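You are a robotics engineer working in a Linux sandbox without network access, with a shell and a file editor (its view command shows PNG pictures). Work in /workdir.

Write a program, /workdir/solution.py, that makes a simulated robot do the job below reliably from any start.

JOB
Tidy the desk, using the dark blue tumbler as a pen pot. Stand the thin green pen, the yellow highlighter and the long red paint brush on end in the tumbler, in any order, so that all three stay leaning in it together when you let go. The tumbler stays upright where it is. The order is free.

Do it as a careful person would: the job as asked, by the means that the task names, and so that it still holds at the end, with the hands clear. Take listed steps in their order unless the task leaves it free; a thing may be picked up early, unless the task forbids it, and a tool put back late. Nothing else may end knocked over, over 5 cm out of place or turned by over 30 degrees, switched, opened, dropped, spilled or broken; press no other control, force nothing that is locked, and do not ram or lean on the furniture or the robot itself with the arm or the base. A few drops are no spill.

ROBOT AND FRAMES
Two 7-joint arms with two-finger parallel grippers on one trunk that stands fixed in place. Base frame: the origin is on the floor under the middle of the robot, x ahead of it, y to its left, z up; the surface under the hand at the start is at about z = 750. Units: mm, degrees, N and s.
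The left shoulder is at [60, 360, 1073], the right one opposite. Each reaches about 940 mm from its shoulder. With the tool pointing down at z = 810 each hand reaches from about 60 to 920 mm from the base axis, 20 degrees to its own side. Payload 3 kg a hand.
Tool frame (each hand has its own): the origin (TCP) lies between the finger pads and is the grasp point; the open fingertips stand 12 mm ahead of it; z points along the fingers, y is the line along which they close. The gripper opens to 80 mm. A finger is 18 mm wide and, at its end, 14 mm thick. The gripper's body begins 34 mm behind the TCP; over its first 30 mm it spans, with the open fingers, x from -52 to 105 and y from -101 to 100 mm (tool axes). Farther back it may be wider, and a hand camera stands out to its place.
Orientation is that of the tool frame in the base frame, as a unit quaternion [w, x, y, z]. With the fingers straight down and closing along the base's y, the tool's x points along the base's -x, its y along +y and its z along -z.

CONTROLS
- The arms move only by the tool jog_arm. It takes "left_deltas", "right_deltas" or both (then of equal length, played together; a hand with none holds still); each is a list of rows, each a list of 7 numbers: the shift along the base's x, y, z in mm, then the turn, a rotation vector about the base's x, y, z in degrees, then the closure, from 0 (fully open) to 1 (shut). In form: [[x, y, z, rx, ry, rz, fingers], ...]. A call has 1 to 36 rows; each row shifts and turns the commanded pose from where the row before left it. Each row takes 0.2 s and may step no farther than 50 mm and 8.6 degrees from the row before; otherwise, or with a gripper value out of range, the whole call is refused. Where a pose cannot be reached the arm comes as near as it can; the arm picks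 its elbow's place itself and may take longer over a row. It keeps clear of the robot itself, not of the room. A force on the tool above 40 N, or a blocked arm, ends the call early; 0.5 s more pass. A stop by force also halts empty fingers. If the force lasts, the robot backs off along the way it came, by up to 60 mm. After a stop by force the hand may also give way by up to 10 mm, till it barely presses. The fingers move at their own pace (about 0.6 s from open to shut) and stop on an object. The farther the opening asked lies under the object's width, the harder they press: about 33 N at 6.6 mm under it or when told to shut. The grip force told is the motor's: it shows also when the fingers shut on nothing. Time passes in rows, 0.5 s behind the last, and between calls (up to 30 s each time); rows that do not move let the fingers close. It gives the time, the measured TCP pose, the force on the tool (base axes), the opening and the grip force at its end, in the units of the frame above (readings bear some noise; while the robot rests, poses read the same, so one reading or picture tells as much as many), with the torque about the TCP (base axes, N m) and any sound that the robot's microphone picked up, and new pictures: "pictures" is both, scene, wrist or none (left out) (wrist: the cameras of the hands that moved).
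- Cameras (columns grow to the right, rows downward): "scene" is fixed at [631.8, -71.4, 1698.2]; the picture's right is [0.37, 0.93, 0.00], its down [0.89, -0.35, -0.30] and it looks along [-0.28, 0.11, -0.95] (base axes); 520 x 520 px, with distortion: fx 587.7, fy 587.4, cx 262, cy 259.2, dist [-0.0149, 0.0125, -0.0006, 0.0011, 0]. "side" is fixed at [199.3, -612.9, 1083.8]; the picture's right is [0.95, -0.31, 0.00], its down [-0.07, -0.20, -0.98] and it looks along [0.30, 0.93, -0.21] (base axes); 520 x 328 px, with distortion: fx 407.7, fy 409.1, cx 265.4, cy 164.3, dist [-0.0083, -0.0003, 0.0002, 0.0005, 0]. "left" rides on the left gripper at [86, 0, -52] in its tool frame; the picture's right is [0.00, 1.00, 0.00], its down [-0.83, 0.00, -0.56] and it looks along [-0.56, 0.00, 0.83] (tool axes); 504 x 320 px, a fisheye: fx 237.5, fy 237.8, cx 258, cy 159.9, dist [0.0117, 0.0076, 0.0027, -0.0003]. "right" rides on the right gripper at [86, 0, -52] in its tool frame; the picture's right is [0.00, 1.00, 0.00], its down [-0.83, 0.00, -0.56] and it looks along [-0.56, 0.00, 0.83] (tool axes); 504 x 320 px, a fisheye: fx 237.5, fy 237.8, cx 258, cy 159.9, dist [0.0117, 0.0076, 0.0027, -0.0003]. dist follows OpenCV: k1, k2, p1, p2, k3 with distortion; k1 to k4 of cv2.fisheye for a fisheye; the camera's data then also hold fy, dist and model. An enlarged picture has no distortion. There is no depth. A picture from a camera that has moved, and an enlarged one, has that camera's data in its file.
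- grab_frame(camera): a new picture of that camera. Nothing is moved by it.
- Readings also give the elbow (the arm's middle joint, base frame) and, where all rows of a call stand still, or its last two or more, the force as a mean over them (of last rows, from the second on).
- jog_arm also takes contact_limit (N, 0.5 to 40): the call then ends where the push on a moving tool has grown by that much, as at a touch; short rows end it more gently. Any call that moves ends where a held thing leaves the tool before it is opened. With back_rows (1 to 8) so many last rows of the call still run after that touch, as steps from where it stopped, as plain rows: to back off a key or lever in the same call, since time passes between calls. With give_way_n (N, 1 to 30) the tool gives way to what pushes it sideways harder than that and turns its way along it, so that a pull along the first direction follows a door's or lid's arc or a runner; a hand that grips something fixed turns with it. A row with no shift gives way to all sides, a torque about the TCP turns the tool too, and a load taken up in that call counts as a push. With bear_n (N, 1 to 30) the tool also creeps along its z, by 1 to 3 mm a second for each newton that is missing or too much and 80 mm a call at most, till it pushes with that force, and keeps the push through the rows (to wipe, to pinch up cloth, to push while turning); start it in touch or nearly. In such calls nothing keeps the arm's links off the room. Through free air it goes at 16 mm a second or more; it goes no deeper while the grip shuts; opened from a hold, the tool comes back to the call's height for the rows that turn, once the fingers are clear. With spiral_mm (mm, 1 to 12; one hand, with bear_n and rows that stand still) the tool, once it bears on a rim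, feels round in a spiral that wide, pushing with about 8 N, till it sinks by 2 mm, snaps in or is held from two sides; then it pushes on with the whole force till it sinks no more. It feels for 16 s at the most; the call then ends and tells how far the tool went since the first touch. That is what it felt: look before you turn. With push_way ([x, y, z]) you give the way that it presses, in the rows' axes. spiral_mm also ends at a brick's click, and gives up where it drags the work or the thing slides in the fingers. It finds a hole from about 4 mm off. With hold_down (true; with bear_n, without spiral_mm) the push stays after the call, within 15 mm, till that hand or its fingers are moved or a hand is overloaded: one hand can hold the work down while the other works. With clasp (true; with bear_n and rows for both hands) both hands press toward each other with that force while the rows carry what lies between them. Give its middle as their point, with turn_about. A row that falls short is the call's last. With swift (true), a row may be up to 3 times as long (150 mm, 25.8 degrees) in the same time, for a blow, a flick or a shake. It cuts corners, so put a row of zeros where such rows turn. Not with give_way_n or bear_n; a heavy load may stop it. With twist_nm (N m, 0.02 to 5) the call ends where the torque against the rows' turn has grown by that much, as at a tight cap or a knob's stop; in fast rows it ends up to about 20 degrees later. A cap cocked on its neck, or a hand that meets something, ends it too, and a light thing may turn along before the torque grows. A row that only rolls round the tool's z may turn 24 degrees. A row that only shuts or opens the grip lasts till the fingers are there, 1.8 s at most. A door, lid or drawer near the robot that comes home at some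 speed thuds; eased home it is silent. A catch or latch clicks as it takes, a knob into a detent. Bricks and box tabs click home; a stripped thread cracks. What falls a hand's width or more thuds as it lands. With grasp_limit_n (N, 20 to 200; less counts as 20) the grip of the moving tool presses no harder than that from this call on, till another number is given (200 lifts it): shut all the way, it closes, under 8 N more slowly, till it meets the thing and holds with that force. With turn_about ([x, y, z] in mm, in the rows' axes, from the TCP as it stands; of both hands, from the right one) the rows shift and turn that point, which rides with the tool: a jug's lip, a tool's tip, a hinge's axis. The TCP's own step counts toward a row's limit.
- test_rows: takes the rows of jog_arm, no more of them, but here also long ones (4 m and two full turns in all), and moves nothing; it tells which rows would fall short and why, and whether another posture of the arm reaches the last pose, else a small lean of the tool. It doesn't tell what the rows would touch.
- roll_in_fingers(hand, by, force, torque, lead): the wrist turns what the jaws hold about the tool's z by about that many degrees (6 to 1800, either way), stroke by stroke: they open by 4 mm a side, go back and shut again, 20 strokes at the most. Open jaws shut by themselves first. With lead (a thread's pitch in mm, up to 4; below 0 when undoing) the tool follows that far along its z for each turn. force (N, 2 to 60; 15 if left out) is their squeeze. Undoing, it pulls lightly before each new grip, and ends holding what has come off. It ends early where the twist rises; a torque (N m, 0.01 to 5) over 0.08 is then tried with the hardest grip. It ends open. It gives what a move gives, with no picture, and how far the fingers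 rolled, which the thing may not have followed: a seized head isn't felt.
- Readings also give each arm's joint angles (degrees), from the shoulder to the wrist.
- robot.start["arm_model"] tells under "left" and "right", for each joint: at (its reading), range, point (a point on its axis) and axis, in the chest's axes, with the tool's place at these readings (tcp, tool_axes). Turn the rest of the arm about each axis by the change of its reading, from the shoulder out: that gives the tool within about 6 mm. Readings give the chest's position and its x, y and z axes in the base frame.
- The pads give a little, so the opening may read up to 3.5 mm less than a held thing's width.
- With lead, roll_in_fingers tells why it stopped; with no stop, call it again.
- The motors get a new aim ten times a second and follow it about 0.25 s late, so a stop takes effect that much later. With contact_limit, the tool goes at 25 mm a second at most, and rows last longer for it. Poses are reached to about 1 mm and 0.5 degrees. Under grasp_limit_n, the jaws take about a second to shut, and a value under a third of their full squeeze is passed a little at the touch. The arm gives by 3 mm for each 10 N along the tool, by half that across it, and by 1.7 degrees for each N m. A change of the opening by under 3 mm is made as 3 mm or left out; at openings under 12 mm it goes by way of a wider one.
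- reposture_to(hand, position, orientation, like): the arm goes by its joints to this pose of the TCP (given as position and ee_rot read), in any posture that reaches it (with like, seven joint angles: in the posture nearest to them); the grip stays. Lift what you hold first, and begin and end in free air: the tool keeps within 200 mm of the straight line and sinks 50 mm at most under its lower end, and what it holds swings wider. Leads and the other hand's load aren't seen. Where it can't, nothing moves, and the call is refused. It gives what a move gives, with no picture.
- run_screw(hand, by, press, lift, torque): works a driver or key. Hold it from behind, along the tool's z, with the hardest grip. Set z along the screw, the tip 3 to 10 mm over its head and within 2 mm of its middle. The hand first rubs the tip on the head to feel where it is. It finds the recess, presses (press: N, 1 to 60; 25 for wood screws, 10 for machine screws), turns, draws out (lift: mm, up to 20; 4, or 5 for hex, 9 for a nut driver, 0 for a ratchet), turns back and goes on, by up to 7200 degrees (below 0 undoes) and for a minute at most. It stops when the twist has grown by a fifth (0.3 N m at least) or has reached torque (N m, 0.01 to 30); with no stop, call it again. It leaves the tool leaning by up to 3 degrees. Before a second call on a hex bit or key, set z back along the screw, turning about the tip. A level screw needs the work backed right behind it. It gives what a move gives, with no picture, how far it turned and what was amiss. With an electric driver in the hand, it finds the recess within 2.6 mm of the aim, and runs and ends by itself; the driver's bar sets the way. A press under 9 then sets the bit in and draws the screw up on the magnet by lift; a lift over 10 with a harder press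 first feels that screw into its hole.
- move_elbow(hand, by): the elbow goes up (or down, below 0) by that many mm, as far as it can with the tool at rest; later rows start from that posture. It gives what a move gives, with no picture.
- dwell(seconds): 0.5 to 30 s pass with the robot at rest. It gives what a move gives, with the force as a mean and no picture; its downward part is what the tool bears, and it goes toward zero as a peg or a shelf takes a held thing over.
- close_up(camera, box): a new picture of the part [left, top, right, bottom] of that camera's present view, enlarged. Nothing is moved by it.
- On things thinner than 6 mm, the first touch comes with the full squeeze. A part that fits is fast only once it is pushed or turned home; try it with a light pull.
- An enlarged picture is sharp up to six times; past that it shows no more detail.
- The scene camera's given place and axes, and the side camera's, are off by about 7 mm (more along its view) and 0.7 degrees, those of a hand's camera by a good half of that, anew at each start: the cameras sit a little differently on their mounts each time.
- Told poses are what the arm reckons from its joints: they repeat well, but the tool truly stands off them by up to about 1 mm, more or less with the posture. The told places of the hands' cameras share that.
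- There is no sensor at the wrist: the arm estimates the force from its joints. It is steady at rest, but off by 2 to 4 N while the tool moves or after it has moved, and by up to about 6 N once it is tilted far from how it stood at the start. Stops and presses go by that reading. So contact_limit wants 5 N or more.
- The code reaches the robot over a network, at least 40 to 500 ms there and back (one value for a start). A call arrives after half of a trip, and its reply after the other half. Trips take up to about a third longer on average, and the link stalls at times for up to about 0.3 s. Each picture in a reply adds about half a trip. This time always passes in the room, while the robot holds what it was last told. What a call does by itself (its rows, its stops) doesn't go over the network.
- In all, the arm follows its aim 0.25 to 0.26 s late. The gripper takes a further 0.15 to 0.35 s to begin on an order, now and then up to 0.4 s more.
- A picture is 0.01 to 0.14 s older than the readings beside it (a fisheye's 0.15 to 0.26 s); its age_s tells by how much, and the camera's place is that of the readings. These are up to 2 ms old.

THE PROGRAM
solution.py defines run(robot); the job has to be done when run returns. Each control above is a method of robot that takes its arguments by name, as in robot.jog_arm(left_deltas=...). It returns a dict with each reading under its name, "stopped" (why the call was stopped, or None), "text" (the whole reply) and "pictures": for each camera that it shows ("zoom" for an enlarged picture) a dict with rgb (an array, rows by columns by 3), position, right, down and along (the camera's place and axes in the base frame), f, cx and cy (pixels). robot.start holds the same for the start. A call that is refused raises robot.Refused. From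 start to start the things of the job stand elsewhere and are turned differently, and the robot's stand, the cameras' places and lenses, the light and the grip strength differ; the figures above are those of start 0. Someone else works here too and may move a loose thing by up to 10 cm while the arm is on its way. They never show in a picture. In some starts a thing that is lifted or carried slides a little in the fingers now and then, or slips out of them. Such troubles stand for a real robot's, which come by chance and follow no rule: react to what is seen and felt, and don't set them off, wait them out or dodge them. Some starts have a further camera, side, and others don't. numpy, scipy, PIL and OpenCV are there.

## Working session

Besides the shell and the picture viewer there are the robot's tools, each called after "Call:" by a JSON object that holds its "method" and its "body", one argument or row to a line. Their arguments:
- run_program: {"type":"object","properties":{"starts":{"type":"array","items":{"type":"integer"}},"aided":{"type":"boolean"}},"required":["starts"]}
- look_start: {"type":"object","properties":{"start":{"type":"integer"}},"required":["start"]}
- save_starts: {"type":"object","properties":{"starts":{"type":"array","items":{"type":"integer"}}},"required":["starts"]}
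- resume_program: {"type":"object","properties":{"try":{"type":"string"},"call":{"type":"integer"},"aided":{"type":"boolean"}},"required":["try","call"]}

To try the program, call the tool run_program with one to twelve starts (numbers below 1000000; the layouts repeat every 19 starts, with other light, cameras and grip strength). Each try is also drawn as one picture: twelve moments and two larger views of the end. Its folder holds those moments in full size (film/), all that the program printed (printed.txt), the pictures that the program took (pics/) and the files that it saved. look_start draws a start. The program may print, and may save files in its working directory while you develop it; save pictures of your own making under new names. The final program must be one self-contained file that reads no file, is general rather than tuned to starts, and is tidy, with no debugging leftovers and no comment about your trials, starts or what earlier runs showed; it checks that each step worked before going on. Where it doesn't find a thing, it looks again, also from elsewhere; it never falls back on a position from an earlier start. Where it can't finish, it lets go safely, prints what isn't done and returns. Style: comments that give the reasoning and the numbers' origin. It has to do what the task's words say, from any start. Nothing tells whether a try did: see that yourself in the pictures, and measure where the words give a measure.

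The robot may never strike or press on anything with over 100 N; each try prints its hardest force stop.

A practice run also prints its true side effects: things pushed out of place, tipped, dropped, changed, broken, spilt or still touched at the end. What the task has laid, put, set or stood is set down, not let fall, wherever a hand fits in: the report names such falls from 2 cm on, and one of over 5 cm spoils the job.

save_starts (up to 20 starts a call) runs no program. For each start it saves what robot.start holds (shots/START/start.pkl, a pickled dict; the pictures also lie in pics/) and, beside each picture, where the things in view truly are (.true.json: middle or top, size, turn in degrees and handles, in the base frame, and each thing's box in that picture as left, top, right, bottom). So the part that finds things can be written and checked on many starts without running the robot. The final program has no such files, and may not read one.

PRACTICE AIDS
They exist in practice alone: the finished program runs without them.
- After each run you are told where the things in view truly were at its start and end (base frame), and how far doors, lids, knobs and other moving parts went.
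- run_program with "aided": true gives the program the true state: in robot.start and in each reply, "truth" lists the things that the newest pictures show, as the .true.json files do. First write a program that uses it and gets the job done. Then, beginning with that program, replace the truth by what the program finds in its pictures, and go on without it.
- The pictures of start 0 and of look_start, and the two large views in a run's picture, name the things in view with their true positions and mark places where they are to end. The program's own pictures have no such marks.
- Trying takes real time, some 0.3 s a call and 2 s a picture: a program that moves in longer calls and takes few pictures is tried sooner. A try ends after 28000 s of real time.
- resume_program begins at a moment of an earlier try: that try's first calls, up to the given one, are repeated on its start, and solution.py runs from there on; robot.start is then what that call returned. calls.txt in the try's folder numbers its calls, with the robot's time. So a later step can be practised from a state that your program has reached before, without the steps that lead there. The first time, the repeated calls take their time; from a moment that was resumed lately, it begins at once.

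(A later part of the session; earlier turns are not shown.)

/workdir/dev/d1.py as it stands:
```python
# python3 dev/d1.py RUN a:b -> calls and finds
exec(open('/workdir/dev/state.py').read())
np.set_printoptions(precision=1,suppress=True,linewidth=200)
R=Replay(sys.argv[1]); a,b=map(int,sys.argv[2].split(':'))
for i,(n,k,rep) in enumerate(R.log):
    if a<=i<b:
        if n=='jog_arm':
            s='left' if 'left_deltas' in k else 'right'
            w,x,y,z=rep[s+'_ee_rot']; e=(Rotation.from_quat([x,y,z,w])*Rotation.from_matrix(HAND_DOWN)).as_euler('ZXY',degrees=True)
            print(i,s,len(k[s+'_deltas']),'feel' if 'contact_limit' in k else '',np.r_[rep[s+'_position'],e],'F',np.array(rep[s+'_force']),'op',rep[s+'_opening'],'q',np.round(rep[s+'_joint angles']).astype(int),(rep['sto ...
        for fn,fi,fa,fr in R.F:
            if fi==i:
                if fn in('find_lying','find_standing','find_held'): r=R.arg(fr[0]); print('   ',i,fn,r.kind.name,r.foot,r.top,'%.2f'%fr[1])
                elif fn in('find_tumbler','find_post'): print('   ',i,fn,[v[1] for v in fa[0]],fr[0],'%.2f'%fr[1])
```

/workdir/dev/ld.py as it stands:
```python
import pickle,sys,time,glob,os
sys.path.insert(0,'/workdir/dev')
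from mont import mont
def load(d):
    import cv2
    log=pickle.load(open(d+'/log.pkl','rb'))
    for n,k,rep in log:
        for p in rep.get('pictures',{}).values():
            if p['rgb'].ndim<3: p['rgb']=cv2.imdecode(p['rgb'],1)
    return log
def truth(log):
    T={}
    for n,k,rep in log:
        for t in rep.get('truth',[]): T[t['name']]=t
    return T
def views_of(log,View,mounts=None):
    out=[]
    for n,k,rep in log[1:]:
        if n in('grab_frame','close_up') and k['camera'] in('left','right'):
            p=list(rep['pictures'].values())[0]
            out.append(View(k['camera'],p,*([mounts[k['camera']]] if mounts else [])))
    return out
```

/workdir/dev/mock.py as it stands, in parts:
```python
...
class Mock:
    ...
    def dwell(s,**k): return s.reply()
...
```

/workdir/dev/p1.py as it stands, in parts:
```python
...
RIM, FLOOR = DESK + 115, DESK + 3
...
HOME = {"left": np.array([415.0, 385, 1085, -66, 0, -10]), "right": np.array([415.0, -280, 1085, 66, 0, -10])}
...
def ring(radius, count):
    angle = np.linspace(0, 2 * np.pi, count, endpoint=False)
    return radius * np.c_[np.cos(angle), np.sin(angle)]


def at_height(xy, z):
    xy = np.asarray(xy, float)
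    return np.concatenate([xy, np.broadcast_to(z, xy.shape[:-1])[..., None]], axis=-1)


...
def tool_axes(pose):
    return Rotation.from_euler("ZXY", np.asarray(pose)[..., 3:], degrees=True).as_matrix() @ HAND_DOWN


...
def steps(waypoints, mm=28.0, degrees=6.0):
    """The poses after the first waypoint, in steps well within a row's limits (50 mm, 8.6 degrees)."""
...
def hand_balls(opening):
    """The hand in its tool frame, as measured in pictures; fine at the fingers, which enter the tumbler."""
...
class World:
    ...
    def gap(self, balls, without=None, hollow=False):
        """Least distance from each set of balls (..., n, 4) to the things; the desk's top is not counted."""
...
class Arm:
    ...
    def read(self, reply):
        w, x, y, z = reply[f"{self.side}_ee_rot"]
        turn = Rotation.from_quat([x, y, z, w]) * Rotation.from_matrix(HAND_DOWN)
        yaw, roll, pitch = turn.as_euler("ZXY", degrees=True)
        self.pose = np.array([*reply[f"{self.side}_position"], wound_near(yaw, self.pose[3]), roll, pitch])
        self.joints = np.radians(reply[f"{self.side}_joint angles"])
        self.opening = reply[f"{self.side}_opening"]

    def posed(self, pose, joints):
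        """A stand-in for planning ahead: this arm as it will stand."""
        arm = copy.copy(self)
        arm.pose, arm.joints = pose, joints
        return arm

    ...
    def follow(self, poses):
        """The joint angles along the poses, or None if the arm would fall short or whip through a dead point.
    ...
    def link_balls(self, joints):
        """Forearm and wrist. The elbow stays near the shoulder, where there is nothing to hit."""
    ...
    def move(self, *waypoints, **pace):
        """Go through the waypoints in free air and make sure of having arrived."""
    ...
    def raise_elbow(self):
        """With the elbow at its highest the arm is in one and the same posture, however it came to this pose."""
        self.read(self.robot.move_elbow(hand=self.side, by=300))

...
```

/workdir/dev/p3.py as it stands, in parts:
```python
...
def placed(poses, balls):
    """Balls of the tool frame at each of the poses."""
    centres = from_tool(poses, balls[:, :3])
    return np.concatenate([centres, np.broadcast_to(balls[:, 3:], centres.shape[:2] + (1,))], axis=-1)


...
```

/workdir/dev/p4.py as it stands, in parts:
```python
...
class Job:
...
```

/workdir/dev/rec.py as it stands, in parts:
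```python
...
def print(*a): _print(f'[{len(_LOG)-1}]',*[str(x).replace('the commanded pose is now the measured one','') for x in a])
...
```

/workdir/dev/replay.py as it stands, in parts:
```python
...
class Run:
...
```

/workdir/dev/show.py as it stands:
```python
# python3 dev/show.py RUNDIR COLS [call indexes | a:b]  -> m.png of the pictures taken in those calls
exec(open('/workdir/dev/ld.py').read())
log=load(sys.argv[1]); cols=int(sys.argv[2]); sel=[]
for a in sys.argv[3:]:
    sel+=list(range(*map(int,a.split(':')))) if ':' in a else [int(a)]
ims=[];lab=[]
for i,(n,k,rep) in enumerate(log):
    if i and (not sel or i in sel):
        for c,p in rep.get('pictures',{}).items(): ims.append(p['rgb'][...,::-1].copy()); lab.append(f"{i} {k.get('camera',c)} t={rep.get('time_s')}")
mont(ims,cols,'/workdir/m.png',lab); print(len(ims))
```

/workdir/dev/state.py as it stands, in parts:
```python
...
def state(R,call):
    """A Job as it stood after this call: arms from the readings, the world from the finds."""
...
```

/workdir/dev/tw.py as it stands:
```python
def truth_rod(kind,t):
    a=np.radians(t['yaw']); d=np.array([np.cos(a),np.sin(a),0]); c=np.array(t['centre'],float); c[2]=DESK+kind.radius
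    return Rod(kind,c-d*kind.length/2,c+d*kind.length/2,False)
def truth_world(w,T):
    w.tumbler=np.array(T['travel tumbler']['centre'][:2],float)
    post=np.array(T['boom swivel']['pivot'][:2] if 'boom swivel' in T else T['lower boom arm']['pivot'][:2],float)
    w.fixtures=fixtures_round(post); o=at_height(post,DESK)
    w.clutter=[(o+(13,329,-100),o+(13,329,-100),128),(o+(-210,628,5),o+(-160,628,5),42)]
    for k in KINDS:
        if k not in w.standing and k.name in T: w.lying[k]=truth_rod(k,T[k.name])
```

```bash
cd /workdir; export OMP_NUM_THREADS=1; sed -i 's/Replay(/Run(/' dev/d1.py; python3 dev/d1.py runs/011_start36 36:270 | grep -v 'find_lying' | cut -c1-170
```

```text
36 right 5  [ 415.4 -280.6 1084.7   49.5   -0.1  -30.3] F [-0.7 -0.3 -1.6] op 80.0 q [ 11 -46  -4 165  26  41 -58] 
    38 find_tumbler [35, 38] [617.1 -42.5] 0.69
39 right 1  [ 415.6 -280.4 1085.    49.6   -0.1  -30.3] F [-1.   0.3 -1.8] op 32.8 q [ 11 -46  -4 165  25  41 -58] 
40 right 29  [ 462.3 -202.   876.1 -103.5    0.    40. ] F [-0.4 -0.8  0.9] op 32.8 q [-19   3  34 152  84  33  43] 
43 right 1  [ 463.4 -202.7  875.1 -102.7   -0.2   40.1] F [ 0.   1.2 -1.1] op 32.8 q [-19   3  34 152  83  33  43] 
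44 right 18 feel [ 462.9 -202.6  788.7 -102.8   -0.    40.1] F [-0.5  0.9 -0.5] op 32.8 q [-19  23  34 145  94  24  23] 
47 right 1  [ 464.1 -203.7  788.6 -102.3   -0.1   40.2] F [-0.3  0.5 -0.7] op 32.8 q [-20  23  34 145  92  24  24] 
48 right 3 feel [ 464.6 -205.   774.3 -102.4   -0.    40.1] F [-0.3  0.1  0. ] op 32.8 q [-19  26  33 144  94  23  20] 
49 right 18 feel [ 464.7 -203.3  765.1 -101.8    0.    40.1] F [-0.5  0.9  1.2] op 32.8 q [-19  28  32 142  95  23  19] stopped in row 15 (right hand): the force on the t
50 right 1  [ 464.9 -203.5  766.1 -101.8    0.    40.1] F [-0.4  0.2  0.7] op 32.8 q [-19  28  32 142  95  23  19] 
53 right 1  [ 464.9 -203.4  766.2 -101.8    0.2   39.6] F [0.2 0.3 1.4] op 16.0 q [-18  28  32 142  95  22  19] 
54 right 4  [ 464.4 -203.1  875.  -101.8    0.2   39.6] F [-1.   2.  -2.3] op 16.0 q [-20   3  35 151  81  33  43] 
    58 find_tumbler [56] [615.5 -40. ] 0.55
    58 find_tumbler [58] [617.2 -43. ] 0.47
59 right 1  [ 464.6 -203.   874.9 -101.7    0.2   39.7] F [-0.6  1.7 -2.3] op 16.0 q [-20   4  35 151  81  33  43] 
60 right 7  [ 432.2 -130.7  876.2  -60.1    0.1   39.8] F [-3.   1.2  0.2] op 16.0 q [-16  10  36 143  48  48  41] 
61 right 21 feel [ 432.1 -128.3  775.4  -59.8    0.1   39.8] F [-2.   3.7  2.4] op 16.0 q [-13  29  34 139  45  33  36] 
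62 right 18 feel [ 432.8 -129.3  766.1  -59.8    0.1   39.8] F [-2.1  2.5  2.6] op 16.0 q [-13  31  33 139  45  32  35] stopped in row 16 (right hand): the force on the t
63 right 1  [ 431.9 -129.4  767.1  -59.8    0.1   39.8] F [-2.4  1.8  1.2] op 16.0 q [-13  31  33 139  45  32  35] 
64 right 1  [ 432.  -129.3  767.2  -59.7   -0.1   39.3] F [-1.2  0.3  1.1] op 33.1 q [-13  31  33 139  45  32  36] 
65 right 4  [ 431.7 -128.8  875.8  -60.3    0.    39.8] F [-1.1  1.4 -0.3] op 33.1 q [-16  10  37 143  48  47  42] 
66 right 36  [ 414.9 -280.5 1085.    60.4   -0.2   -9.5] F [-0.3  1.  -0.7] op 33.1 q [  5 -38   5 153  12  59 -58] 
67 right 1  [ 415.6 -280.1 1084.7   66.1    0.2  -10.2] F [-0.6  0.6  0. ] op 33.1 q [  6 -37   2 153  12  59 -63] 
68 right 1  [ 415.6 -280.1 1084.8   65.8    0.1  -10.2] F [-0.2  1.3 -0.4] op 80.0 q [  6 -37   3 153  12  59 -63] 
    72 find_tumbler [70, 72] [616.8 -42. ] 0.61
75 right 5  [ 414.8 -279.7 1084.7   49.8    0.1  -30.1] F [ 0.9  0.7 -0.6] op 80.0 q [  9 -46  -2 164  28  42 -60] 
    77 find_tumbler [74, 77] [616.9 -42.8] 0.70
78 left 1  [ 415.   385.2 1084.9  -64.8    0.3  -38.1] F [-0.4  0.8 -0.3] op 32.8 q [  9 -43 -27 159  24  55 -90] 
79 left 36  [ 380.6  -45.6  951.6 -174.9   -0.    25.3] F [-1.7  0.9  2.3] op 32.8 q [ 20   2  34 139 -44  34 -84] 
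80 left 11  [382.1 -45.9 875.4 121.6  -0.3  40. ] F [-1.7  1.2 -0.8] op 32.8 q [  -4   24   48  131 -153    7  -51] 
83 left 1  [380.9 -45.4 875.3 120.7   0.3  39.9] F [-0.2  0.4 -0.3] op 32.8 q [  -4   24   48  131 -154    6  -51] 
84 left 18 feel [380.8 -46.  789.  120.8  -0.1  40.4] F [-1.1  1.9 -0.6] op 32.8 q [  -6   42   48  130 -157   19  -60] 
87 left 1  [379.8 -46.1 788.7 121.3  -0.2  39.9] F [-0.6  2.3 -0.8] op 32.8 q [  -6   42   47  131 -156   19  -61] 
88 left 3 feel [380.3 -46.2 774.1 120.8   0.2  39.8] F [-3.1  0.8  0.2] op 32.8 q [  -5   44   46  129 -158   20  -61] 
89 left 18 feel [380.1 -46.3 765.6 121.   -0.1  39.9] F [-0.8  1.8  0.4] op 32.8 q [  -5   46   46  129 -158   21  -61] stopped in row 14 (left hand): the force on the to
90 left 1  [380.3 -46.4 766.4 121.1  -0.1  40. ] F [-1.3  1.1 -1.3] op 32.8 q [  -5   46   46  129 -158   21  -61] 
93 left 1  [380.3 -46.4 766.4 121.   -0.2  39.9] F [-1.4  1.1 -1.3] op 15.2 q [  -5   46   46  129 -158   21  -61] 
94 left 4  [380.  -46.  874.3 121.1  -0.2  39.8] F [-0.5  0.  -2.4] op 15.2 q [  -9   27   52  132 -148    8  -60] 
    98 find_tumbler [96] [616.9 -43.4] 0.82
    98 find_tumbler [98] [615.1 -43.4] 0.61
99 left 36  [ 405.7  -47.2 1015.5  -36.1    0.1   -3.5] F [-1.2 -0.1  1.1] op 15.2 q [  7   0  43 128  -1  48  14] 
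100 left 10  [ 632.5  -50.4 1013.1  -36.    -1.8  -37.4] F [-2.4  1.4  0.3] op 15.2 q [  6  22  28 115 -31   9  23] 
    104 find_held highlighter [79.1  0.  77.2] [-14.2   0.   -1.4] 0.95
    104 find_tumbler [102] [616.6 -43.4] 0.82
    104 find_tumbler [104] [616.4 -41.9] 0.15
105 left 10 feel [631.4 -50.5 966.3 -36.   -1.1 -37.1] F [-2.4  0.3  0.8] op 15.2 q [ 14  26  19 115 -37   4  29] 
    109 find_held highlighter [79.   0.  77.4] [-15.3   0.   -0.1] 1.07
    109 find_tumbler [107] [616.6 -43.4] 0.79
    109 find_tumbler [109] [709.  -46.4] 0.27
110 left 5 feel [637.9 -54.6 946.7 -35.9  -1.5 -36.8] F [-2.1  1.8  0.6] op 15.2 q [ 16  29  17 113 -38   3  30] 
111 left 16 feel [622.6 -44.6 869.5 -36.   -1.2 -37.1] F [-3.   0.9 -0.1] op 15.2 q [ 32  36  -2 114 -41  -9  37] 
112 left 17 feel [620.7 -43.5 864.3 -36.   -1.4 -37.1] F [ 0.  -0.4  1.5] op 15.2 q [ 32  36  -3 114 -41 -10  37] stopped in row 14 (left hand): the force on the to
113 left 1  [620.8 -43.3 865.2 -35.9  -1.3 -37.1] F [-0.6  0.  -0.3] op 15.2 q [ 32  36  -3 114 -41 -10  37] 
114 left 1  [620.9 -43.4 865.4 -35.9  -1.3 -37.1] F [-0.5 -0.1 -0.1] op 24.2 q [ 32  36  -3 114 -41 -10  37] 
115 left 6  [587.2 -18.4 980.6 -35.8  -1.5 -36.8] F [-1.6  2.6 -0.7] op 24.2 q [ 10  17  22 127 -35   1  28] 
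116 left 36  [ 381.1  -46.3  926.1 -163.6   -0.2   25.2] F [-3.3 -0.1  2.6] op 24.2 q [  7  10  49 135 -51  42 -68] 
117 left 36  [ 380.7  -45.8 1035.9 -104.8    0.1    8.9] F [-1.6  0.2  0.3] op 24.2 q [  9   0  45 123  -8  63 -47] 
118 left 28  [ 415.1  384.9 1085.   -66.1   -0.    -9.9] F [0.1 0.2 0.3] op 24.2 q [ -4 -37  -4 152   8  62 -77] 
119 left 1  [ 415.2  384.6 1085.   -66.2   -0.1   -9.8] F [-0.2  0.5  0.3] op 80.0 q [ -4 -37  -4 152   8  62 -77] 
    123 find_tumbler [121, 123] [616.9 -43.4] 0.51
124 left 5  [ 415.7  385.2 1084.9  -65.1    0.1  -38.3] F [-0.6 -0.2 -1.2] op 80.0 q [  2 -41 -21 158  29  57 -95] 
    128 find_tumbler [126, 128] [616.  -43.8] 0.58
    128 find_standing highlighter [607.7 -36.5 753. ] [643.1 -55.  868.3] 34.57
129 left 1  [ 415.8  385.4 1084.9  -64.9    0.1  -38.2] F [-0.8 -0.2 -1.4] op 25.4 q [  2 -41 -21 158  29  57 -95] 
130 left 18  [487.2 -36.5 874.  -40.5   0.4  20. ] F [-0.2  0.6  2. ] op 25.4 q [ 18  34  28 102 -15  68  12] 
133 left 1  [487.3 -34.6 874.1 -40.6  -0.1  20.1] F [-0.8 -0.8  1. ] op 25.4 q [ 18  34  28 102 -15  68  12] 
134 left 18 feel [487.6 -34.1 787.9 -40.6  -0.1  20.1] F [ 0.  -0.8  3.7] op 25.4 q [ 19  44  26 101 -20  61  14] 
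137 left 1  [487.2 -34.7 787.7 -40.2   0.1  19.9] F [ 0.2 -0.4  3.2] op 25.4 q [ 20  44  26 101 -20  61  15] 
138 left 3 feel [486.6 -34.2 774.9 -40.4   0.1  19.9] F [-0.2  0.5  1.5] op 25.4 q [ 20  45  25 101 -20  59  15] stopped in row 3 (left hand): the force on the too
139 left 1  [486.9 -34.4 775.8 -40.4   0.1  19.9] F [-0.3  1.   1.8] op 25.4 q [ 20  45  25 101 -20  60  15] 
140 left 4  [486.7 -34.1 874.9 -40.4   0.1  19.8] F [ 0.2 -0.9  1.5] op 25.4 q [ 18  34  28 102 -15  68  12] 
141 left 1  [486.7 -34.3 874.8 -40.4   0.1  19.9] F [ 0.1 -0.8  1.8] op 25.4 q [ 18  34  28 102 -15  68  12] 
142 left 17  [ 414.9  385.6 1085.6  -66.1   -0.2  -10. ] F [-0.7 -0.3 -0.4] op 25.4 q [ -5 -37  -3 152   9  62 -78] 
143 left 1  [ 415.9  385.3 1085.8  -66.2   -0.1   -9.9] F [-0.8 -0.1  0.3] op 79.6 q [ -5 -37  -3 152   9  62 -78] 
    147 find_tumbler [145, 147] [617.5 -44.1] 0.51
148 left 5  [ 414.6  384.5 1084.2  -64.6    0.   -38.3] F [-0.3  0.5 -0.5] op 79.6 q [  2 -41 -21 158  29  57 -94] 
    152 find_tumbler [150, 152] [617.  -44.1] 0.57
    152 find_standing highlighter [609.2 -36.9 753. ] [643.8 -55.3 868.5] 37.61
153 left 1  [ 414.5  384.8 1084.4  -64.6    0.1  -38.2] F [-0.7  0.7 -0.5] op 25.7 q [  2 -41 -21 158  29  57 -94] 
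154 left 17  [487.5 -35.4 874.1 -40.    0.3  19.8] F [-0.7  0.2  2.9] op 25.7 q [ 17  35  29 102 -16  68  13] 
157 left 1  [488.3 -33.8 874.8 -40.6  -0.3  20. ] F [-0.3 -0.6  2.2] op 25.7 q [ 17  35  29 102 -16  68  12] 
158 left 18 feel [488.1 -33.7 788.1 -40.5  -0.3  20. ] F [-0.5 -1.   3.2] op 25.7 q [ 19  44  26 101 -19  61  14] 
161 left 1  [487.7 -35.5 788.3 -40.9   0.3  20. ] F [ 0.4 -0.1  2.7] op 25.7 q [ 20  44  26 101 -20  61  14] 
162 left 3 feel [487.8 -35.1 773.3 -40.8   0.3  20. ] F [-1.4  0.2  4.2] op 25.7 q [ 20  45  25 100 -20  60  14] 
163 left 18 feel [488.1 -34.5 765.2 -41.    0.   20.1] F [ 0.2 -0.2  3.5] op 25.7 q [ 20  46  24 100 -20  59  14] stopped in row 14 (left hand): the force on the to
164 left 1  [488.3 -34.5 766.1 -41.    0.   20.1] F [-0.2 -0.3  2. ] op 25.7 q [ 20  46  25 100 -20  59  14] 
167 left 1  [488.2 -34.7 766.2 -41.   -0.3  20.1] F [-0.4  0.   2.3] op 10.9 q [ 20  46  25 100 -20  59  14] 
168 left 4  [487.8 -35.  874.2 -41.   -0.3  20.2] F [-0.6  0.9  1.9] op 10.9 q [ 18  35  28 102 -15  69  12] 
    172 find_tumbler [170] [623.6 -48.5] 0.68
    172 find_tumbler [172] [622.6 -46.2] 0.15
    172 find_standing highlighter [615.8 -41.2 753. ] [650.8 -58.8 868.6] 22.23
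173 left 18  [ 632.4  -35.  1027.3  -59.8   -6.4  -62.3] F [-1.7  0.7 -2.1] op 10.9 q [-32  49  70 123  -6 -12 -41] 
    177 find_held pen [112.7   0.   52.3] [-21.7   0.    6.4] 0.99
    177 find_tumbler [175] [624.  -48.1] 0.68
    177 find_tumbler [177] [ 642.2 -149.2] 0.03
178 left 10 feel [633.7 -33.9 979.3 -59.9  -6.6 -62.7] F [-1.4 -0.8 -0.2] op 10.9 q [-29  55  66 123  -9 -16 -44] 
    182 find_held pen [110.3   0.   52.2] [-23.1   0.    3.5] 1.12
    182 find_tumbler [180] [623.9 -48.4] 0.67
    182 find_tumbler [182] [ 663.5 -170.2] 0.12
183 left 5 feel [630.3 -50.3 961.  -59.9  -6.5 -62.9] F [0.3 0.2 0. ] op 10.9 q [-25  57  63 121  -9 -18 -44] 
184 left 16 feel [617.2 -45.7 884.  -60.4  -7.  -62.6] F [-0.5  0.   0.1] op 10.9 q [-23  66  58 121 -14 -23 -47] 
185 left 17 feel [616.2 -45.7 877.1 -60.   -6.4 -62.4] F [-0.1  0.   0.1] op 10.9 q [-22  66  58 120 -14 -24 -48] stopped in row 15 (left hand): the force on the to
186 left 1  [616.5 -45.4 878.  -60.   -6.4 -62.4] F [-0.2  0.4 -1.6] op 10.9 q [-22  66  58 120 -14 -24 -48] 
187 left 1  [616.5 -45.4 878.1 -60.   -6.4 -62.4] F [-0.4  0.2 -1.7] op 17.2 q [-22  66  58 120 -14 -24 -48] 
188 left 6  [588.9  10.1 970.2 -59.9  -6.5 -62.3] F [-1.   1.1 -2.9] op 17.2 q [-38  53  68 135 -14 -20 -41] 
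189 left 36  [ 428.5  311.1 1049.2  -61.4    0.    -4.8] F [-0.4 -0.2  0.2] op 17.2 q [  0 -32   6 154   8  56 -61] 
190 left 3  [ 415.1  385.1 1084.5  -66.2    0.1  -10.1] F [ 0.2 -0.6  0.3] op 17.2 q [ -2 -37  -6 152   7  62 -76] 
191 left 1  [ 415.2  385.2 1084.2  -66.2    0.1   -9.9] F [-0.4 -0.5  0.9] op 80.0 q [ -2 -37  -6 152   7  62 -76] 
    195 find_tumbler [193, 195] [625.1 -47. ] 0.51
196 left 5  [ 415.6  384.6 1085.7  -64.1   -0.2  -38.4] F [-0.9  1.4 -1.2] op 80.0 q [  4 -42 -22 158  28  56 -93] 
    200 find_tumbler [198, 200] [624.4 -47.5] 0.57
    200 find_standing highlighter [617.3 -39.7 753. ] [650.5 -61.5 868.4] 22.14
    200 find_standing pen [602.6 -46.4 753. ] [651.  -74.5 883.5] 28.61
201 right 1  [ 414.9 -279.7 1084.8   49.8   -0.   -30. ] F [-0.2  0.2  0.2] op 28.5 q [  9 -46  -2 164  28  42 -60] 
202 right 23  [403.  168.2 875.6 161.6  -0.   39.8] F [ 1.  -0.7  1.3] op 28.5 q [ 45  32  22 109 -66  58 -52] 
205 right 1  [402.6 169.1 874.6 161.5  -0.1  39.8] F [ 1.2 -0.9  0.6] op 28.5 q [ 45  32  22 109 -66  58 -52] 
206 right 18 feel [403.  168.8 788.6 162.1   0.   40.4] F [ 1.3 -0.1  1. ] op 28.5 q [ 48  42  19 105 -73  56 -45] 
209 right 1  [402.2 168.8 788.8 162.1   0.4  39.9] F [ 1.5 -0.4 -0.6] op 28.5 q [ 48  42  19 105 -72  56 -45] 
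210 right 3 feel [403.5 167.5 774.2 162.   -0.3  40.2] F [ 0.8 -0.3  0.1] op 28.5 q [ 48  44  18 105 -74  55 -43] 
211 right 18 feel [403.5 167.5 764.7 161.9  -0.   39.7] F [ 0.2 -1.   0.5] op 28.5 q [ 48  45  18 104 -74  54 -43] stopped in row 17 (right hand): the force on the t
212 right 1  [403.5 167.4 766.  161.9  -0.   39.7] F [-0.3 -0.5  0.7] op 28.5 q [ 48  45  18 104 -74  54 -43] 
215 right 4  [403.7 166.6 874.6 161.9  -0.1  39.6] F [1.3 0.  1.1] op 28.5 q [ 45  32  22 109 -66  58 -52] 
216 right 1  [403.7 166.9 874.6 161.9  -0.   39.7] F [ 1.2 -0.3  1.3] op 28.5 q [ 45  32  22 109 -66  58 -52] 
217 right 19  [ 414.7 -279.1 1086.3   65.8    0.   -10.1] F [-0.3 -0.5 -0.6] op 28.5 q [ 12 -37  -2 153   8  59 -60] 
218 right 1  [ 414.6 -278.9 1086.2   65.9   -0.1   -9.9] F [-0.6 -0.8 -1. ] op 80.0 q [ 12 -37  -2 153   8  59 -60] 
    222 find_tumbler [220, 222] [624.6 -46.4] 0.51
225 right 5  [ 415.1 -280.1 1084.6   48.3    0.1  -30.3] F [ 0.2 -0.2 -1. ] op 80.0 q [ 13 -47  -6 165  23  40 -55] 
    227 find_tumbler [224, 227] [624.5 -47.2] 0.58
    227 find_standing highlighter [617.6 -38.6 753. ] [651.7 -60.5 868.1] 22.02
    227 find_standing pen [603.4 -45.3 753. ] [650.9 -74.6 883.6] 30.32
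228 right 1  [ 415.3 -280.5 1084.7   48.3    0.2  -30.4] F [-0.5  0.8 -1. ] op 28.5 q [ 13 -47  -6 165  23  40 -56] 
229 right 23  [403.7 167.9 875.7 161.8  -0.   40. ] F [ 0.9 -1.1  0.5] op 28.5 q [ 49  31  18 109 -64  56 -53] 
232 right 1  [403.4 167.9 875.4 161.7  -0.2  39.9] F [ 1.1 -0.9  0.8] op 28.5 q [ 49  31  18 109 -64  56 -53] 
233 right 18 feel [402.8 168.7 788.6 161.8   0.3  40.1] F [2.6 0.6 0.6] op 28.5 q [ 52  42  14 105 -70  54 -46] 
236 right 1  [402.  168.  788.7 162.2  -0.2  39.8] F [0.3 0.4 0.2] op 28.5 q [ 52  42  14 106 -70  53 -45] 
237 right 3 feel [401.6 168.2 774.4 161.7   0.2  40.1] F [0.5 0.4 1.7] op 28.5 q [ 52  44  14 104 -70  53 -45] 
238 right 19 feel [401.5 168.2 765.  162.2   0.1  40.2] F [0.1 0.9 1.4] op 28.5 q [ 52  45  14 104 -72  53 -44] stopped in row 17 (right hand): the force on the t
239 right 1  [401.6 168.2 766.  162.1   0.2  40.2] F [ 0.  -0.1  1. ] op 28.5 q [ 52  44  14 104 -72  53 -44] 
242 right 1  [401.5 168.2 765.9 162.1   0.2  40.2] F [-0.1 -0.1  1. ] op 10.9 q [ 52  44  14 104 -72  53 -44] 
243 right 4  [401.2 167.7 874.6 162.    0.2  40.1] F [ 0.6  0.7 -0.6] op 10.9 q [ 50  31  17 109 -64  57 -53] 
    247 find_tumbler [245] [623.1 -45.1] 0.40
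    247 find_tumbler [247] [623. -48.] 0.07
248 right 33  [ 593.3  -64.4 1034.7   35.5    0.8  -59.5] F [ 0.5 -0.1 -1. ] op 10.9 q [ -13    9   44  120  163    6 -170] 
    252 find_held paint brush [93.9 -0.  92.2] [-45.9  -0.  -25.8] 1.32
    252 find_tumbler [250] [623.5 -45.2] 0.42
    252 find_tumbler [252] [728.9 -30.2] 0.04
253 right 10 feel [591.2 -63.2 985.6  35.6   1.1 -59.7] F [-0.4 -0.1 -1.8] op 10.9 q [   4   11   26  123  164   13 -171] 
    257 find_held paint brush [94.7 -0.  90.7] [-47.6  -0.  -24.3] 1.36
    257 find_tumbler [255] [622.5 -45.9] 0.40
    257 find_tumbler [257] [717.1 -31.2] 0.16
258 right 5 feel [599.6 -58.5 965.9  36.2   1.1 -59.8] F [ 0.4  0.1 -0.7] op 10.9 q [   8   15   22  122  164   15 -172] 
259 right 16 feel [609.1 -50.6 889.3  36.3   1.1 -59.7] F [ 0.4 -1.   0.2] op 10.9 q [  29   23    0  120  164   24 -168] 
260 right 18 feel [610.7 -49.1 882.1  35.9   0.8 -59.7] F [0.9 0.3 0.3] op 10.9 q [  36   25   -7  120  164   26 -165] stopped in row 15 (right hand): the force on the t
261 right 1  [609.7 -49.5 881.9  35.8   1.  -59.4] F [1.4 0.6 0.8] op 10.9 q [  36   25   -7  120  164   25 -165] 
262 right 1  [609.7 -49.5 881.9  35.8   1.  -59.3] F [1.5 0.7 0.1] op 19.1 q [  36   25   -7  120  164   25 -165] 
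263 right 6  [561.1 -85.4 978.   36.    1.  -59.3] F [-1.4  0.5 -0.8] op 19.1 q [  36    5   -7  132  159   17 -161] 
264 right 2  [521.7 -86.  997.7  35.8   1.  -59.4] F [-0.6  0.6 -2.2] op 19.1 q [  38   -2   -6  137  164   15 -166] 
265 right 2  [ 482.6  -86.  1017.4   35.8    1.   -59.4] F [ 2.2 -0.2 -1.4] op 19.1 q [   9  -10   26  143  163   13 -160] 
266 right 2  [ 441.1  -85.6 1038.4   35.9    1.   -59.4] F [-0.3  0.  -0.7] op 19.1 q [  12  -19   27  147  164   10 -154] 
```

```bash
cd /workdir; export OMP_NUM_THREADS=1; cat > dev/d2.py <<'E'
exec(open('/workdir/dev/state.py').read())
R=Run('runs/011_start36')
job=state(R,247); a=job.arms[1]; print(np.degrees(a.limits).T)
j2=state(R,248); goal=j2.arms[1].pose
print(a.pose,goal)
def track(arm,wp):
    q=arm.joints
    for pose in steps([arm.pose,*wp]):
        t=arm.posed(pose,q).follow(pose[None])
        if t is None: print('fail'); return
        q=t[0]; print(pose,np.degrees(q).round())
track(a,[goal])
job=state(R,263); b=job.arms[1]; print('back')
track(b,[goal,a.pose])
print('direct'); track(b,[HOME['right']])
job=state(R,164); l=job.arms[0]; job.world.tumbler=np.array([616.,-42]); job.world.lying={}; 
hb=placed(l.pose,hand_balls(25))[0]; g=job.world.gap(hb[:,None]); print(np.sort(g)[:5],hand_balls(25)[np.argsort(g)[:5]])
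print(job.world.gap(l.link_balls(l.joints)[:,None]))
E
python3 dev/d2.py; ls runs/011_start36/film
```

```text
[[-164.  -99. -164.    6. -164.  -33. -209.]
 [ 164.   99.  164.  174.  164.  179.  119.]]
[401.2 168.1 874.6 162.1   0.2  40.2] [ 593.3  -64.4 1034.7   35.5    0.8  -59.5]
[408.3 159.5 880.5 157.4   0.2  36.5] [ 47.  31.  18. 109. -58.  57. -54.]
[415.4 150.9 886.5 152.7   0.2  32.8] [ 45.  30.  19. 108. -53.  57. -55.]
[422.5 142.3 892.4 148.    0.2  29.1] [ 43.  29.  20. 108. -48.  57. -56.]
[429.7 133.7 898.3 143.3   0.3  25.4] [ 40.  28.  20. 108. -43.  57. -57.]
[436.8 125.  904.2 138.6   0.3  21.7] [ 38.  27.  21. 108. -38.  56. -57.]
[443.9 116.4 910.2 133.9   0.3  18. ] [ 35.  26.  22. 109. -33.  56. -57.]
[451.  107.8 916.1 129.3   0.3  14.3] [ 33.  25.  22. 109. -29.  55. -58.]
[458.1  99.2 922.  124.6   0.3  10.6] [ 30.  24.  23. 110. -24.  54. -58.]
[465.2  90.6 928.  119.9   0.4   6.9] [ 28.  23.  23. 111. -19.  52. -58.]
[472.3  82.  933.9 115.2   0.4   3.2] [ 25.  21.  24. 113. -15.  50. -58.]
[479.5  73.4 939.8 110.5   0.4  -0.4] [ 23.  20.  24. 114. -10.  48. -58.]
[486.6  64.8 945.8 105.8   0.4  -4.1] [ 20.  19.  25. 116.  -5.  46. -58.]
[493.7  56.2 951.7 101.1   0.5  -7.8] [ 18.  17.  26. 118.  -1.  43. -59.]
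[500.8  47.5 957.6  96.5   0.5 -11.5] [ 16.  16.  26. 120.   5.  40. -59.]
[507.9  38.9 963.5  91.8   0.5 -15.2] [ 13.  14.  27. 122.  10.  37. -60.]
[515.   30.3 969.5  87.1   0.5 -18.9] [ 11.  13.  28. 124.  16.  34. -61.]
[522.2  21.7 975.4  82.4   0.5 -22.6] [  9.  11.  29. 126.  22.  30. -63.]
[529.3  13.1 981.3  77.7   0.6 -26.3] [  8.  10.  30. 128.  29.  27. -65.]
[536.4   4.5 987.3  73.    0.6 -30. ] [  6.   9.  31. 129.  36.  23. -68.]
[543.5  -4.1 993.2  68.3   0.6 -33.7] [  4.   8.  33. 130.  45.  19. -72.]
[550.6 -12.7 999.1  63.7   0.6 -37.4] [  3.   7.  35. 131.  54.  16. -77.]
[ 557.7  -21.3 1005.1   59.     0.6  -41.1] [  1.   7.  37. 131.  66.  12. -84.]
[ 564.8  -30.  1011.    54.3    0.7  -44.7] [ -1.   7.  39. 130.  79.   9. -94.]
[ 572.   -38.6 1016.9   49.6    0.7  -48.4] [  -2.    8.   40.  127.   96.    6. -107.]
fail
back
[571.8 -78.4 996.9  35.8   0.9 -59.4] [  37.    5.   -6.  129.  157.   14. -159.]
[ 582.6  -71.4 1015.8   35.7    0.8  -59.4] [  37.    6.   -6.  125.  154.   11. -156.]
[ 593.3  -64.4 1034.7   35.5    0.8  -59.5] [  36.    6.   -5.  122.  151.    8. -152.]
[ 586.2  -55.8 1028.8   40.2    0.7  -55.8] [  34.    6.   -0.  123.  133.    7. -136.]
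[ 579.1  -47.2 1022.8   44.9    0.7  -52.1] [  33.    6.    4.  125.  115.    8. -120.]
[ 572.   -38.6 1016.9   49.6    0.7  -48.4] [  32.    6.    5.  128.   98.   10. -106.]
[ 564.8  -30.  1011.    54.3    0.7  -44.7] [ 32.   6.   6. 130.  83.  12. -95.]
[ 557.7  -21.3 1005.1   59.     0.6  -41.1] [ 32.   6.   5. 130.  71.  15. -87.]
[550.6 -12.7 999.1  63.7   0.6 -37.4] [ 32.   6.   4. 130.  60.  19. -81.]
[543.5  -4.1 993.2  68.3   0.6 -33.7] [ 33.   7.   3. 130.  51.  22. -76.]
[536.4   4.5 987.3  73.    0.6 -30. ] [ 34.   8.   3. 128.  43.  26. -73.]
[529.3  13.1 981.3  77.7   0.6 -26.3] [ 35.   9.   2. 127.  37.  29. -71.]
[522.2  21.7 975.4  82.4   0.5 -22.6] [ 36.  10.   2. 125.  30.  32. -69.]
[515.   30.3 969.5  87.1   0.5 -18.9] [ 37.  11.   2. 123.  25.  35. -67.]
[507.9  38.9 963.5  91.8   0.5 -15.2] [ 38.  13.   1. 121.  19.  38. -67.]
[500.8  47.5 957.6  96.5   0.5 -11.5] [ 40.  14.   1. 120.  14.  41. -66.]
[493.7  56.2 951.7 101.1   0.5  -7.8] [ 42.  16.   1. 118.  10.  43. -65.]
[486.6  64.8 945.8 105.8   0.4  -4.1] [ 43.  17.   1. 116.   5.  46. -65.]
[479.5  73.4 939.8 110.5   0.4  -0.4] [ 45.  18.   1. 114.   0.  47. -65.]
[472.3  82.  933.9 115.2   0.4   3.2] [ 47.  20.   1. 113.  -4.  49. -65.]
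[465.2  90.6 928.  119.9   0.4   6.9] [ 49.  21.   1. 112.  -9.  50. -65.]
[458.1  99.2 922.  124.6   0.3  10.6] [ 51.  22.   0. 111. -13.  51. -65.]
[451.  107.8 916.1 129.3   0.3  14.3] [ 53.  23.  -0. 110. -18.  52. -64.]
[443.9 116.4 910.2 133.9   0.3  18. ] [ 55.  24.  -0. 110. -22.  52. -64.]
[436.8 125.  904.2 138.6   0.3  21.7] [ 58.  25.  -1. 109. -27.  52. -64.]
[429.7 133.7 898.3 143.3   0.3  25.4] [ 60.  26.  -1. 109. -32.  52. -63.]
[422.5 142.3 892.4 148.    0.2  29.1] [ 62.  27.  -2. 109. -37.  51. -62.]
[415.4 150.9 886.5 152.7   0.2  32.8] [ 65.  28.  -3. 110. -42.  51. -61.]
[408.3 159.5 880.5 157.4   0.2  36.5] [ 67.  29.  -4. 110. -48.  50. -59.]
[401.2 168.1 874.6 162.1   0.2  40.2] [ 69.  30.  -5. 110. -54.  49. -57.]
direct
[ 546.5 -104.9  988.7   39.     0.9  -54.4] [  35.    1.   -5.  134.  142.   12. -146.]
fail
[ 5.2  9.5 13.1 18.7 22.2] [[   0.    80.   -94.    25. ]
 [   0.    53.3  -94.    25. ]
 [   0.     0.  -135.    50. ]
 [   0.    80.   -62.    25. ]
 [   0.    26.7  -94.    25. ]]
[70.  60.  78.  78.  82.  82.  71.3 80.  75.  63.7 34.1 60. ]
00_0s.png
01_27s.png
02_53s.png
03_84s.png
04_114s.png
05_146s.png
06_187s.png
07_237s.png
08_300s.png
09_352s.png
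10_445s.png
11_549s.png
```

```bash
cd /workdir; export OMP_NUM_THREADS=1; cat > dev/d3.py <<'E'
exec(open('/workdir/dev/state.py').read())
for pose,c in (((486.6,-34.2,775.5,-40.4,0.1,19.9),(616,-42)),((488.1,-34.5,765.2,-41,0,20.1),(623,-47))):
    pose=np.array(pose); rim=at_height(np.array(c)+ring(39.5,36),RIM); loc=(rim-pose[:3])@tool_axes(pose)
    print(loc[np.argsort(-loc[:,0])[:13]])
E
python3 dev/d3.py; python3 -c "
import cv2
a=cv2.imread('runs/011_start36/film/08_300s.png');b=cv2.imread('runs/011_start36/film/09_352s.png');print(a.shape)
import numpy as np
cv2.imwrite('m.png',np.hstack([cv2.resize(x[100:330,80:310],None,fx=3,fy=3,interpolation=cv2.INTER_CUBIC) for x in (a,b)]))"
```

```text
[[ -29.9   77.8 -105.8]
 [ -30.4   84.7 -106. ]
 [ -30.5   71.  -106.1]
 [ -32.    91.3 -106.6]
 [ -32.2   64.3 -106.7]
 [ -34.7   97.6 -107.6]
 [ -34.9   58.1 -107.7]
 [ -38.4  103.3 -108.9]
 [ -38.7   52.5 -109.1]
 [ -42.9  108.2 -110.5]
 [ -43.3   47.6 -110.8]
 [ -48.2  112.2 -112.4]
 [ -48.6   43.7 -112.7]]
[[ -31.9   78.4 -118. ]
 [ -32.4   85.2 -118.1]
 [ -32.6   71.5 -118.2]
 [ -33.9   91.9 -118.7]
 [ -34.4   64.9 -118.9]
 [ -36.6   98.2 -119.7]
 [ -37.2   58.7 -119.9]
 [ -40.2  103.9 -121. ]
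 [ -41.    53.2 -121.3]
 [ -44.7  108.9 -122.6]
 [ -45.7   48.4 -123. ]
 [ -49.9  112.9 -124.5]
 [ -51.    44.5 -124.9]]
(400, 640, 3)
```

View /workdir/m.png

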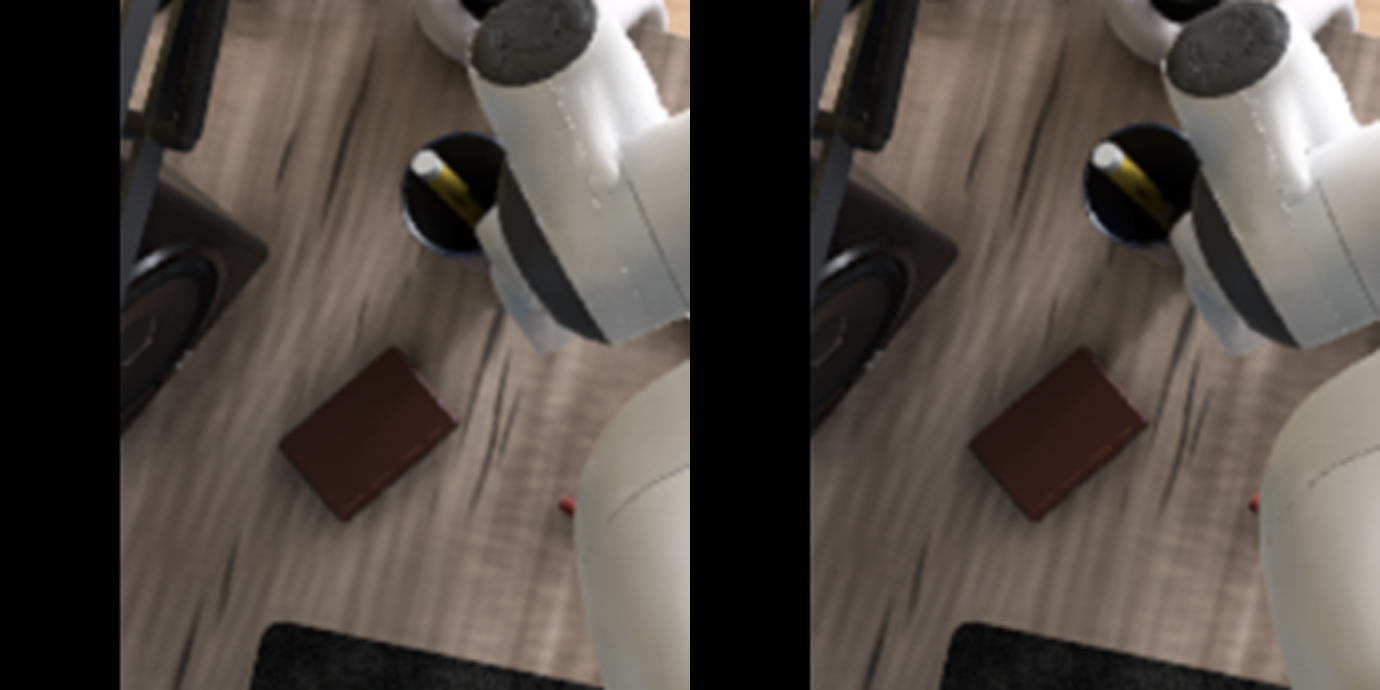

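```bash
cd /workdir; export OMP_NUM_THREADS=1; ls runs; cat > dev/d4.py <<'E'
exec(open('/workdir/dev/replay.py').read())
pts=[]
for d in sorted(glob.glob('runs/0*_start*')):
    if not os.path.exists(d+'/finds.pkl') or d<'runs/008': continue
    log=pickle.load(open(d+'/log.pkl','rb')); F=pickle.load(open(d+'/finds.pkl','rb'))
    T=[(i,r[0]) for n,i,a,r in F if n=='find_tumbler' and len(a[0])>1]
    c0=T[1][1]; mv=max(np.linalg.norm(c-c0) for i,c in T)
    for i,(n,k,rep) in enumerate(log):
        if n=='jog_arm' and i>T[0][0]:
            s='left' if 'left_deltas' in k else 'right'
            w,x,y,z=rep[s+'_ee_rot']; A=Rotation.from_quat([x,y,z,w]).as_matrix(); p=np.array(rep[s+'_position'])
            if p[2]<770:
                c=[c for j,c in T if j<=i][-1]
                loc=(at_height(c+ring(39.5,72),RIM)-p)@A
                q=np.maximum(np.abs(loc[:,:2])-(0,85),0); j=np.linalg.norm(q,axis=1).argmin()
                if np.linalg.norm(q[j])<55 and (not pts or pts[-1][0]!=d or i-pts[-1][1]>8): pts.append((d,i)); print(d,i,s,loc[j],'moved %.1f'%mv)
E
python3 dev/d4.py
```

```text
002_start0
003_start10
004_start0
004_start1
004_start10
004_start11
004_start2
004_start3
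004_start4
004_start5
004_start6
004_start7
004_start8
004_start9
005_start1
006_start0
006_start2
006_start3
006_start4
006_start5
006_start6
006_start7
006_start8
007_start1
008_start0
008_start12
008_start13
008_start16
008_start18
008_start2
008_start4
008_start6
009_start1
010_start0
010_start12
010_start13
010_start16
010_start17
010_start4
011_start14
011_start15
011_start21
011_start25
011_start35
011_start36
runs/008_start16 47 right [ -19.1  -98.5 -113.7] moved 0.9
runs/008_start2 97 left [ -11.1  112.1 -110.8] moved 0.9
runs/008_start4 47 left [ -34.5  -90.4 -114.1] moved 2.0
runs/008_start4 225 right [  27.3 -129.7 -107.2] moved 2.0
runs/008_start4 281 right [  25.6 -129.5 -105. ] moved 2.0
runs/008_start4 305 right [  28.6 -129.6 -105.7] moved 2.0
runs/008_start4 332 right [ -34.9  -81.8 -119.5] moved 2.0
runs/010_start0 49 right [ -39.1  -75.1 -138.9] moved 0.9
runs/010_start0 211 left [ -37.2 -112.5 -161.3] moved 0.9
runs/010_start12 206 left [  13.  -126.2 -102.5] moved 1.4
runs/010_start12 239 left [  -8.   123.7 -120.5] moved 1.4
runs/010_start16 49 left [ 53.4 -82.9 -87.6] moved 1.8
runs/010_start16 111 left [ -49.2  -68.8 -102.2] moved 1.8
runs/010_start16 136 left [ -50.5  -71.7 -102.5] moved 1.8
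runs/010_start16 145 left [ -41.1 -105.5 -100.9] moved 1.8
runs/010_start4 168 right [ -49.2  -56.3 -143.4] moved 1.5
runs/010_start4 220 left [ -34.4  -81.1 -119.3] moved 1.5
runs/011_start15 129 left [  22.5  124.1 -111.1] moved 2.9
runs/011_start21 97 left [   8.7  110.2 -123.7] moved 1.2
runs/011_start35 49 left [ 50.2 -82.5 -88.5] moved 2.0
runs/011_start35 151 right [ -19.7  -98.9 -114.2] moved 2.0
runs/011_start36 163 left [ -26.    76.6 -115.7] moved 9.2
```

```bash
cd /workdir; export OMP_NUM_THREADS=1; python3 dev/show.py runs/011_start36 3 102 107 175 180 250 255
```

```text
6
```

View /workdir/m.png

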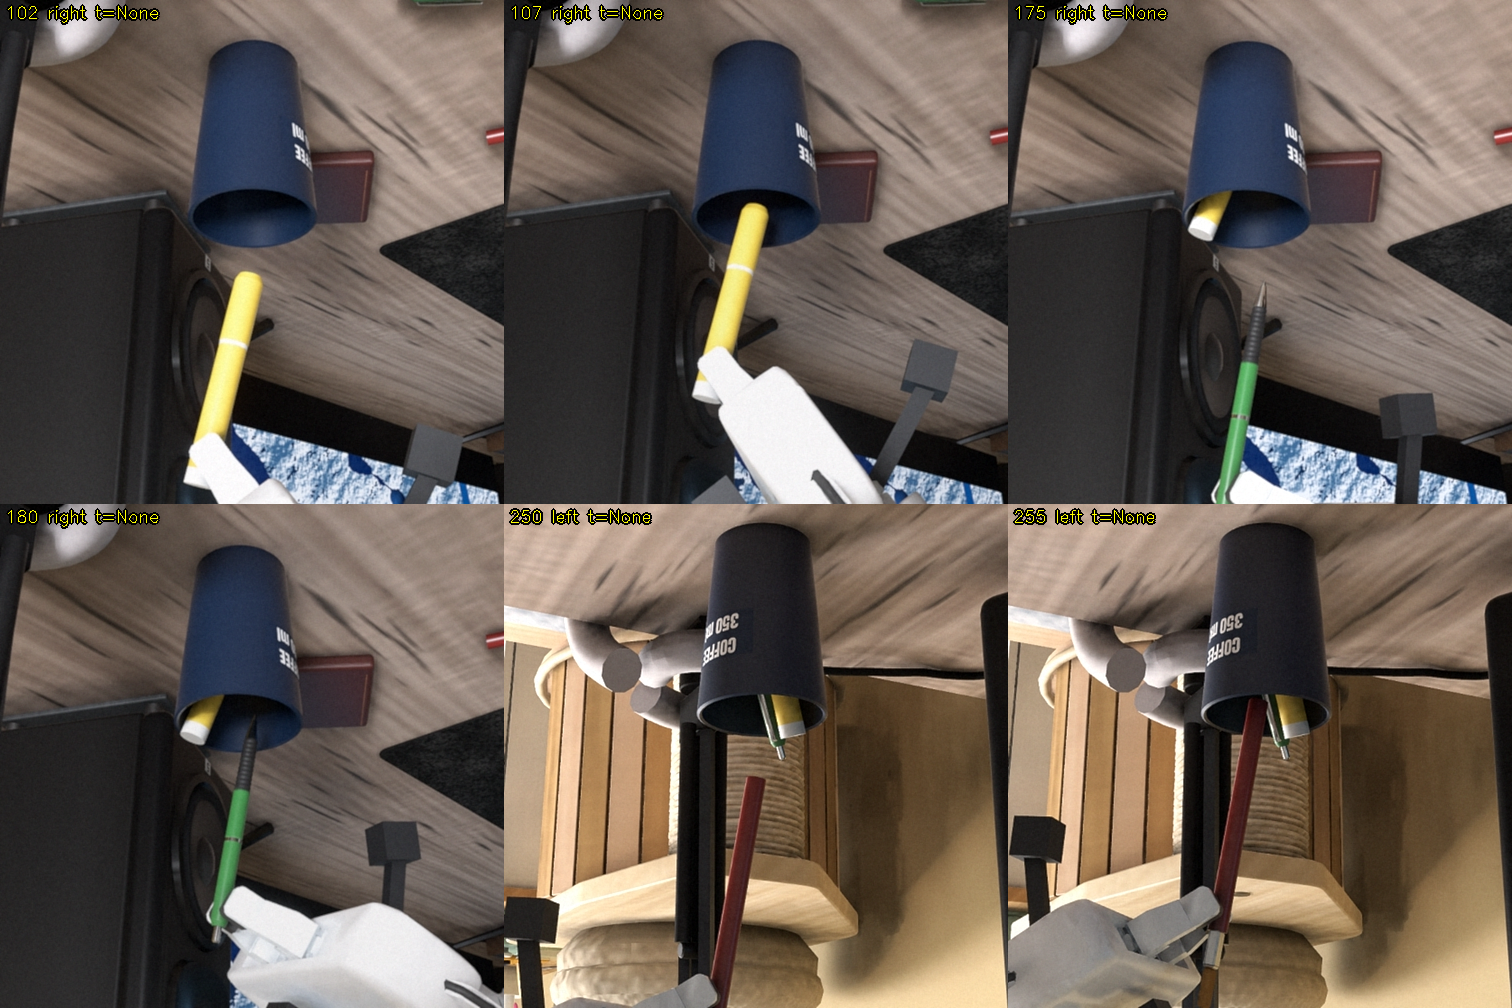

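```bash
cd /workdir; export OMP_NUM_THREADS=1; cat > /tmp/sol_hand.py <<'E'

def run(robot):
    job=Job(robot); left,right=job.arms
    for arm in job.arms:
        arm.move(np.r_[min(arm.pose[0], HOME[arm.side][0]), arm.pose[1:]], HOME[arm.side]); arm.raise_elbow()
    import pickle; out=[]
    # each hand looks level at the other's wrist
    for viewer,shown,vp,y,yaws in ((right,left,(415,-190,1150,90,0,-56),130,(0,-90,-180,45)),(left,right,(415,290,1150,-90,0,-56),-30,(0,90,180,-45))):
        viewer.move(np.r_[HOME[viewer.side][:2],1150,vp[3:]],np.array(vp,float))
        for yaw in yaws:
            shown.move(np.array([400,y,1000,yaw,0,0.]))
            r=robot.dwell(seconds=.5); shown.read(r)
            p=robot.close_up(camera=viewer.side,box=[158,40,358,240])['pictures']['zoom']
            out.append((shown.side,shown.pose.copy(),p))
        shown.move(np.array([400,y,1000,HOME[shown.side][3],0,0.]),HOME[shown.side]); viewer.move(np.r_[HOME[viewer.side][:2],1150,vp[3:]],HOME[viewer.side])
    pickle.dump(out,open('hand.pkl','wb'))
E
cp solution.py /tmp/sol_keep.py; cat dev/p1.py dev/p2.py dev/p2b.py dev/p3.py dev/p4.py /tmp/sol_hand.py > solution.py
```

```text
(no output)
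```

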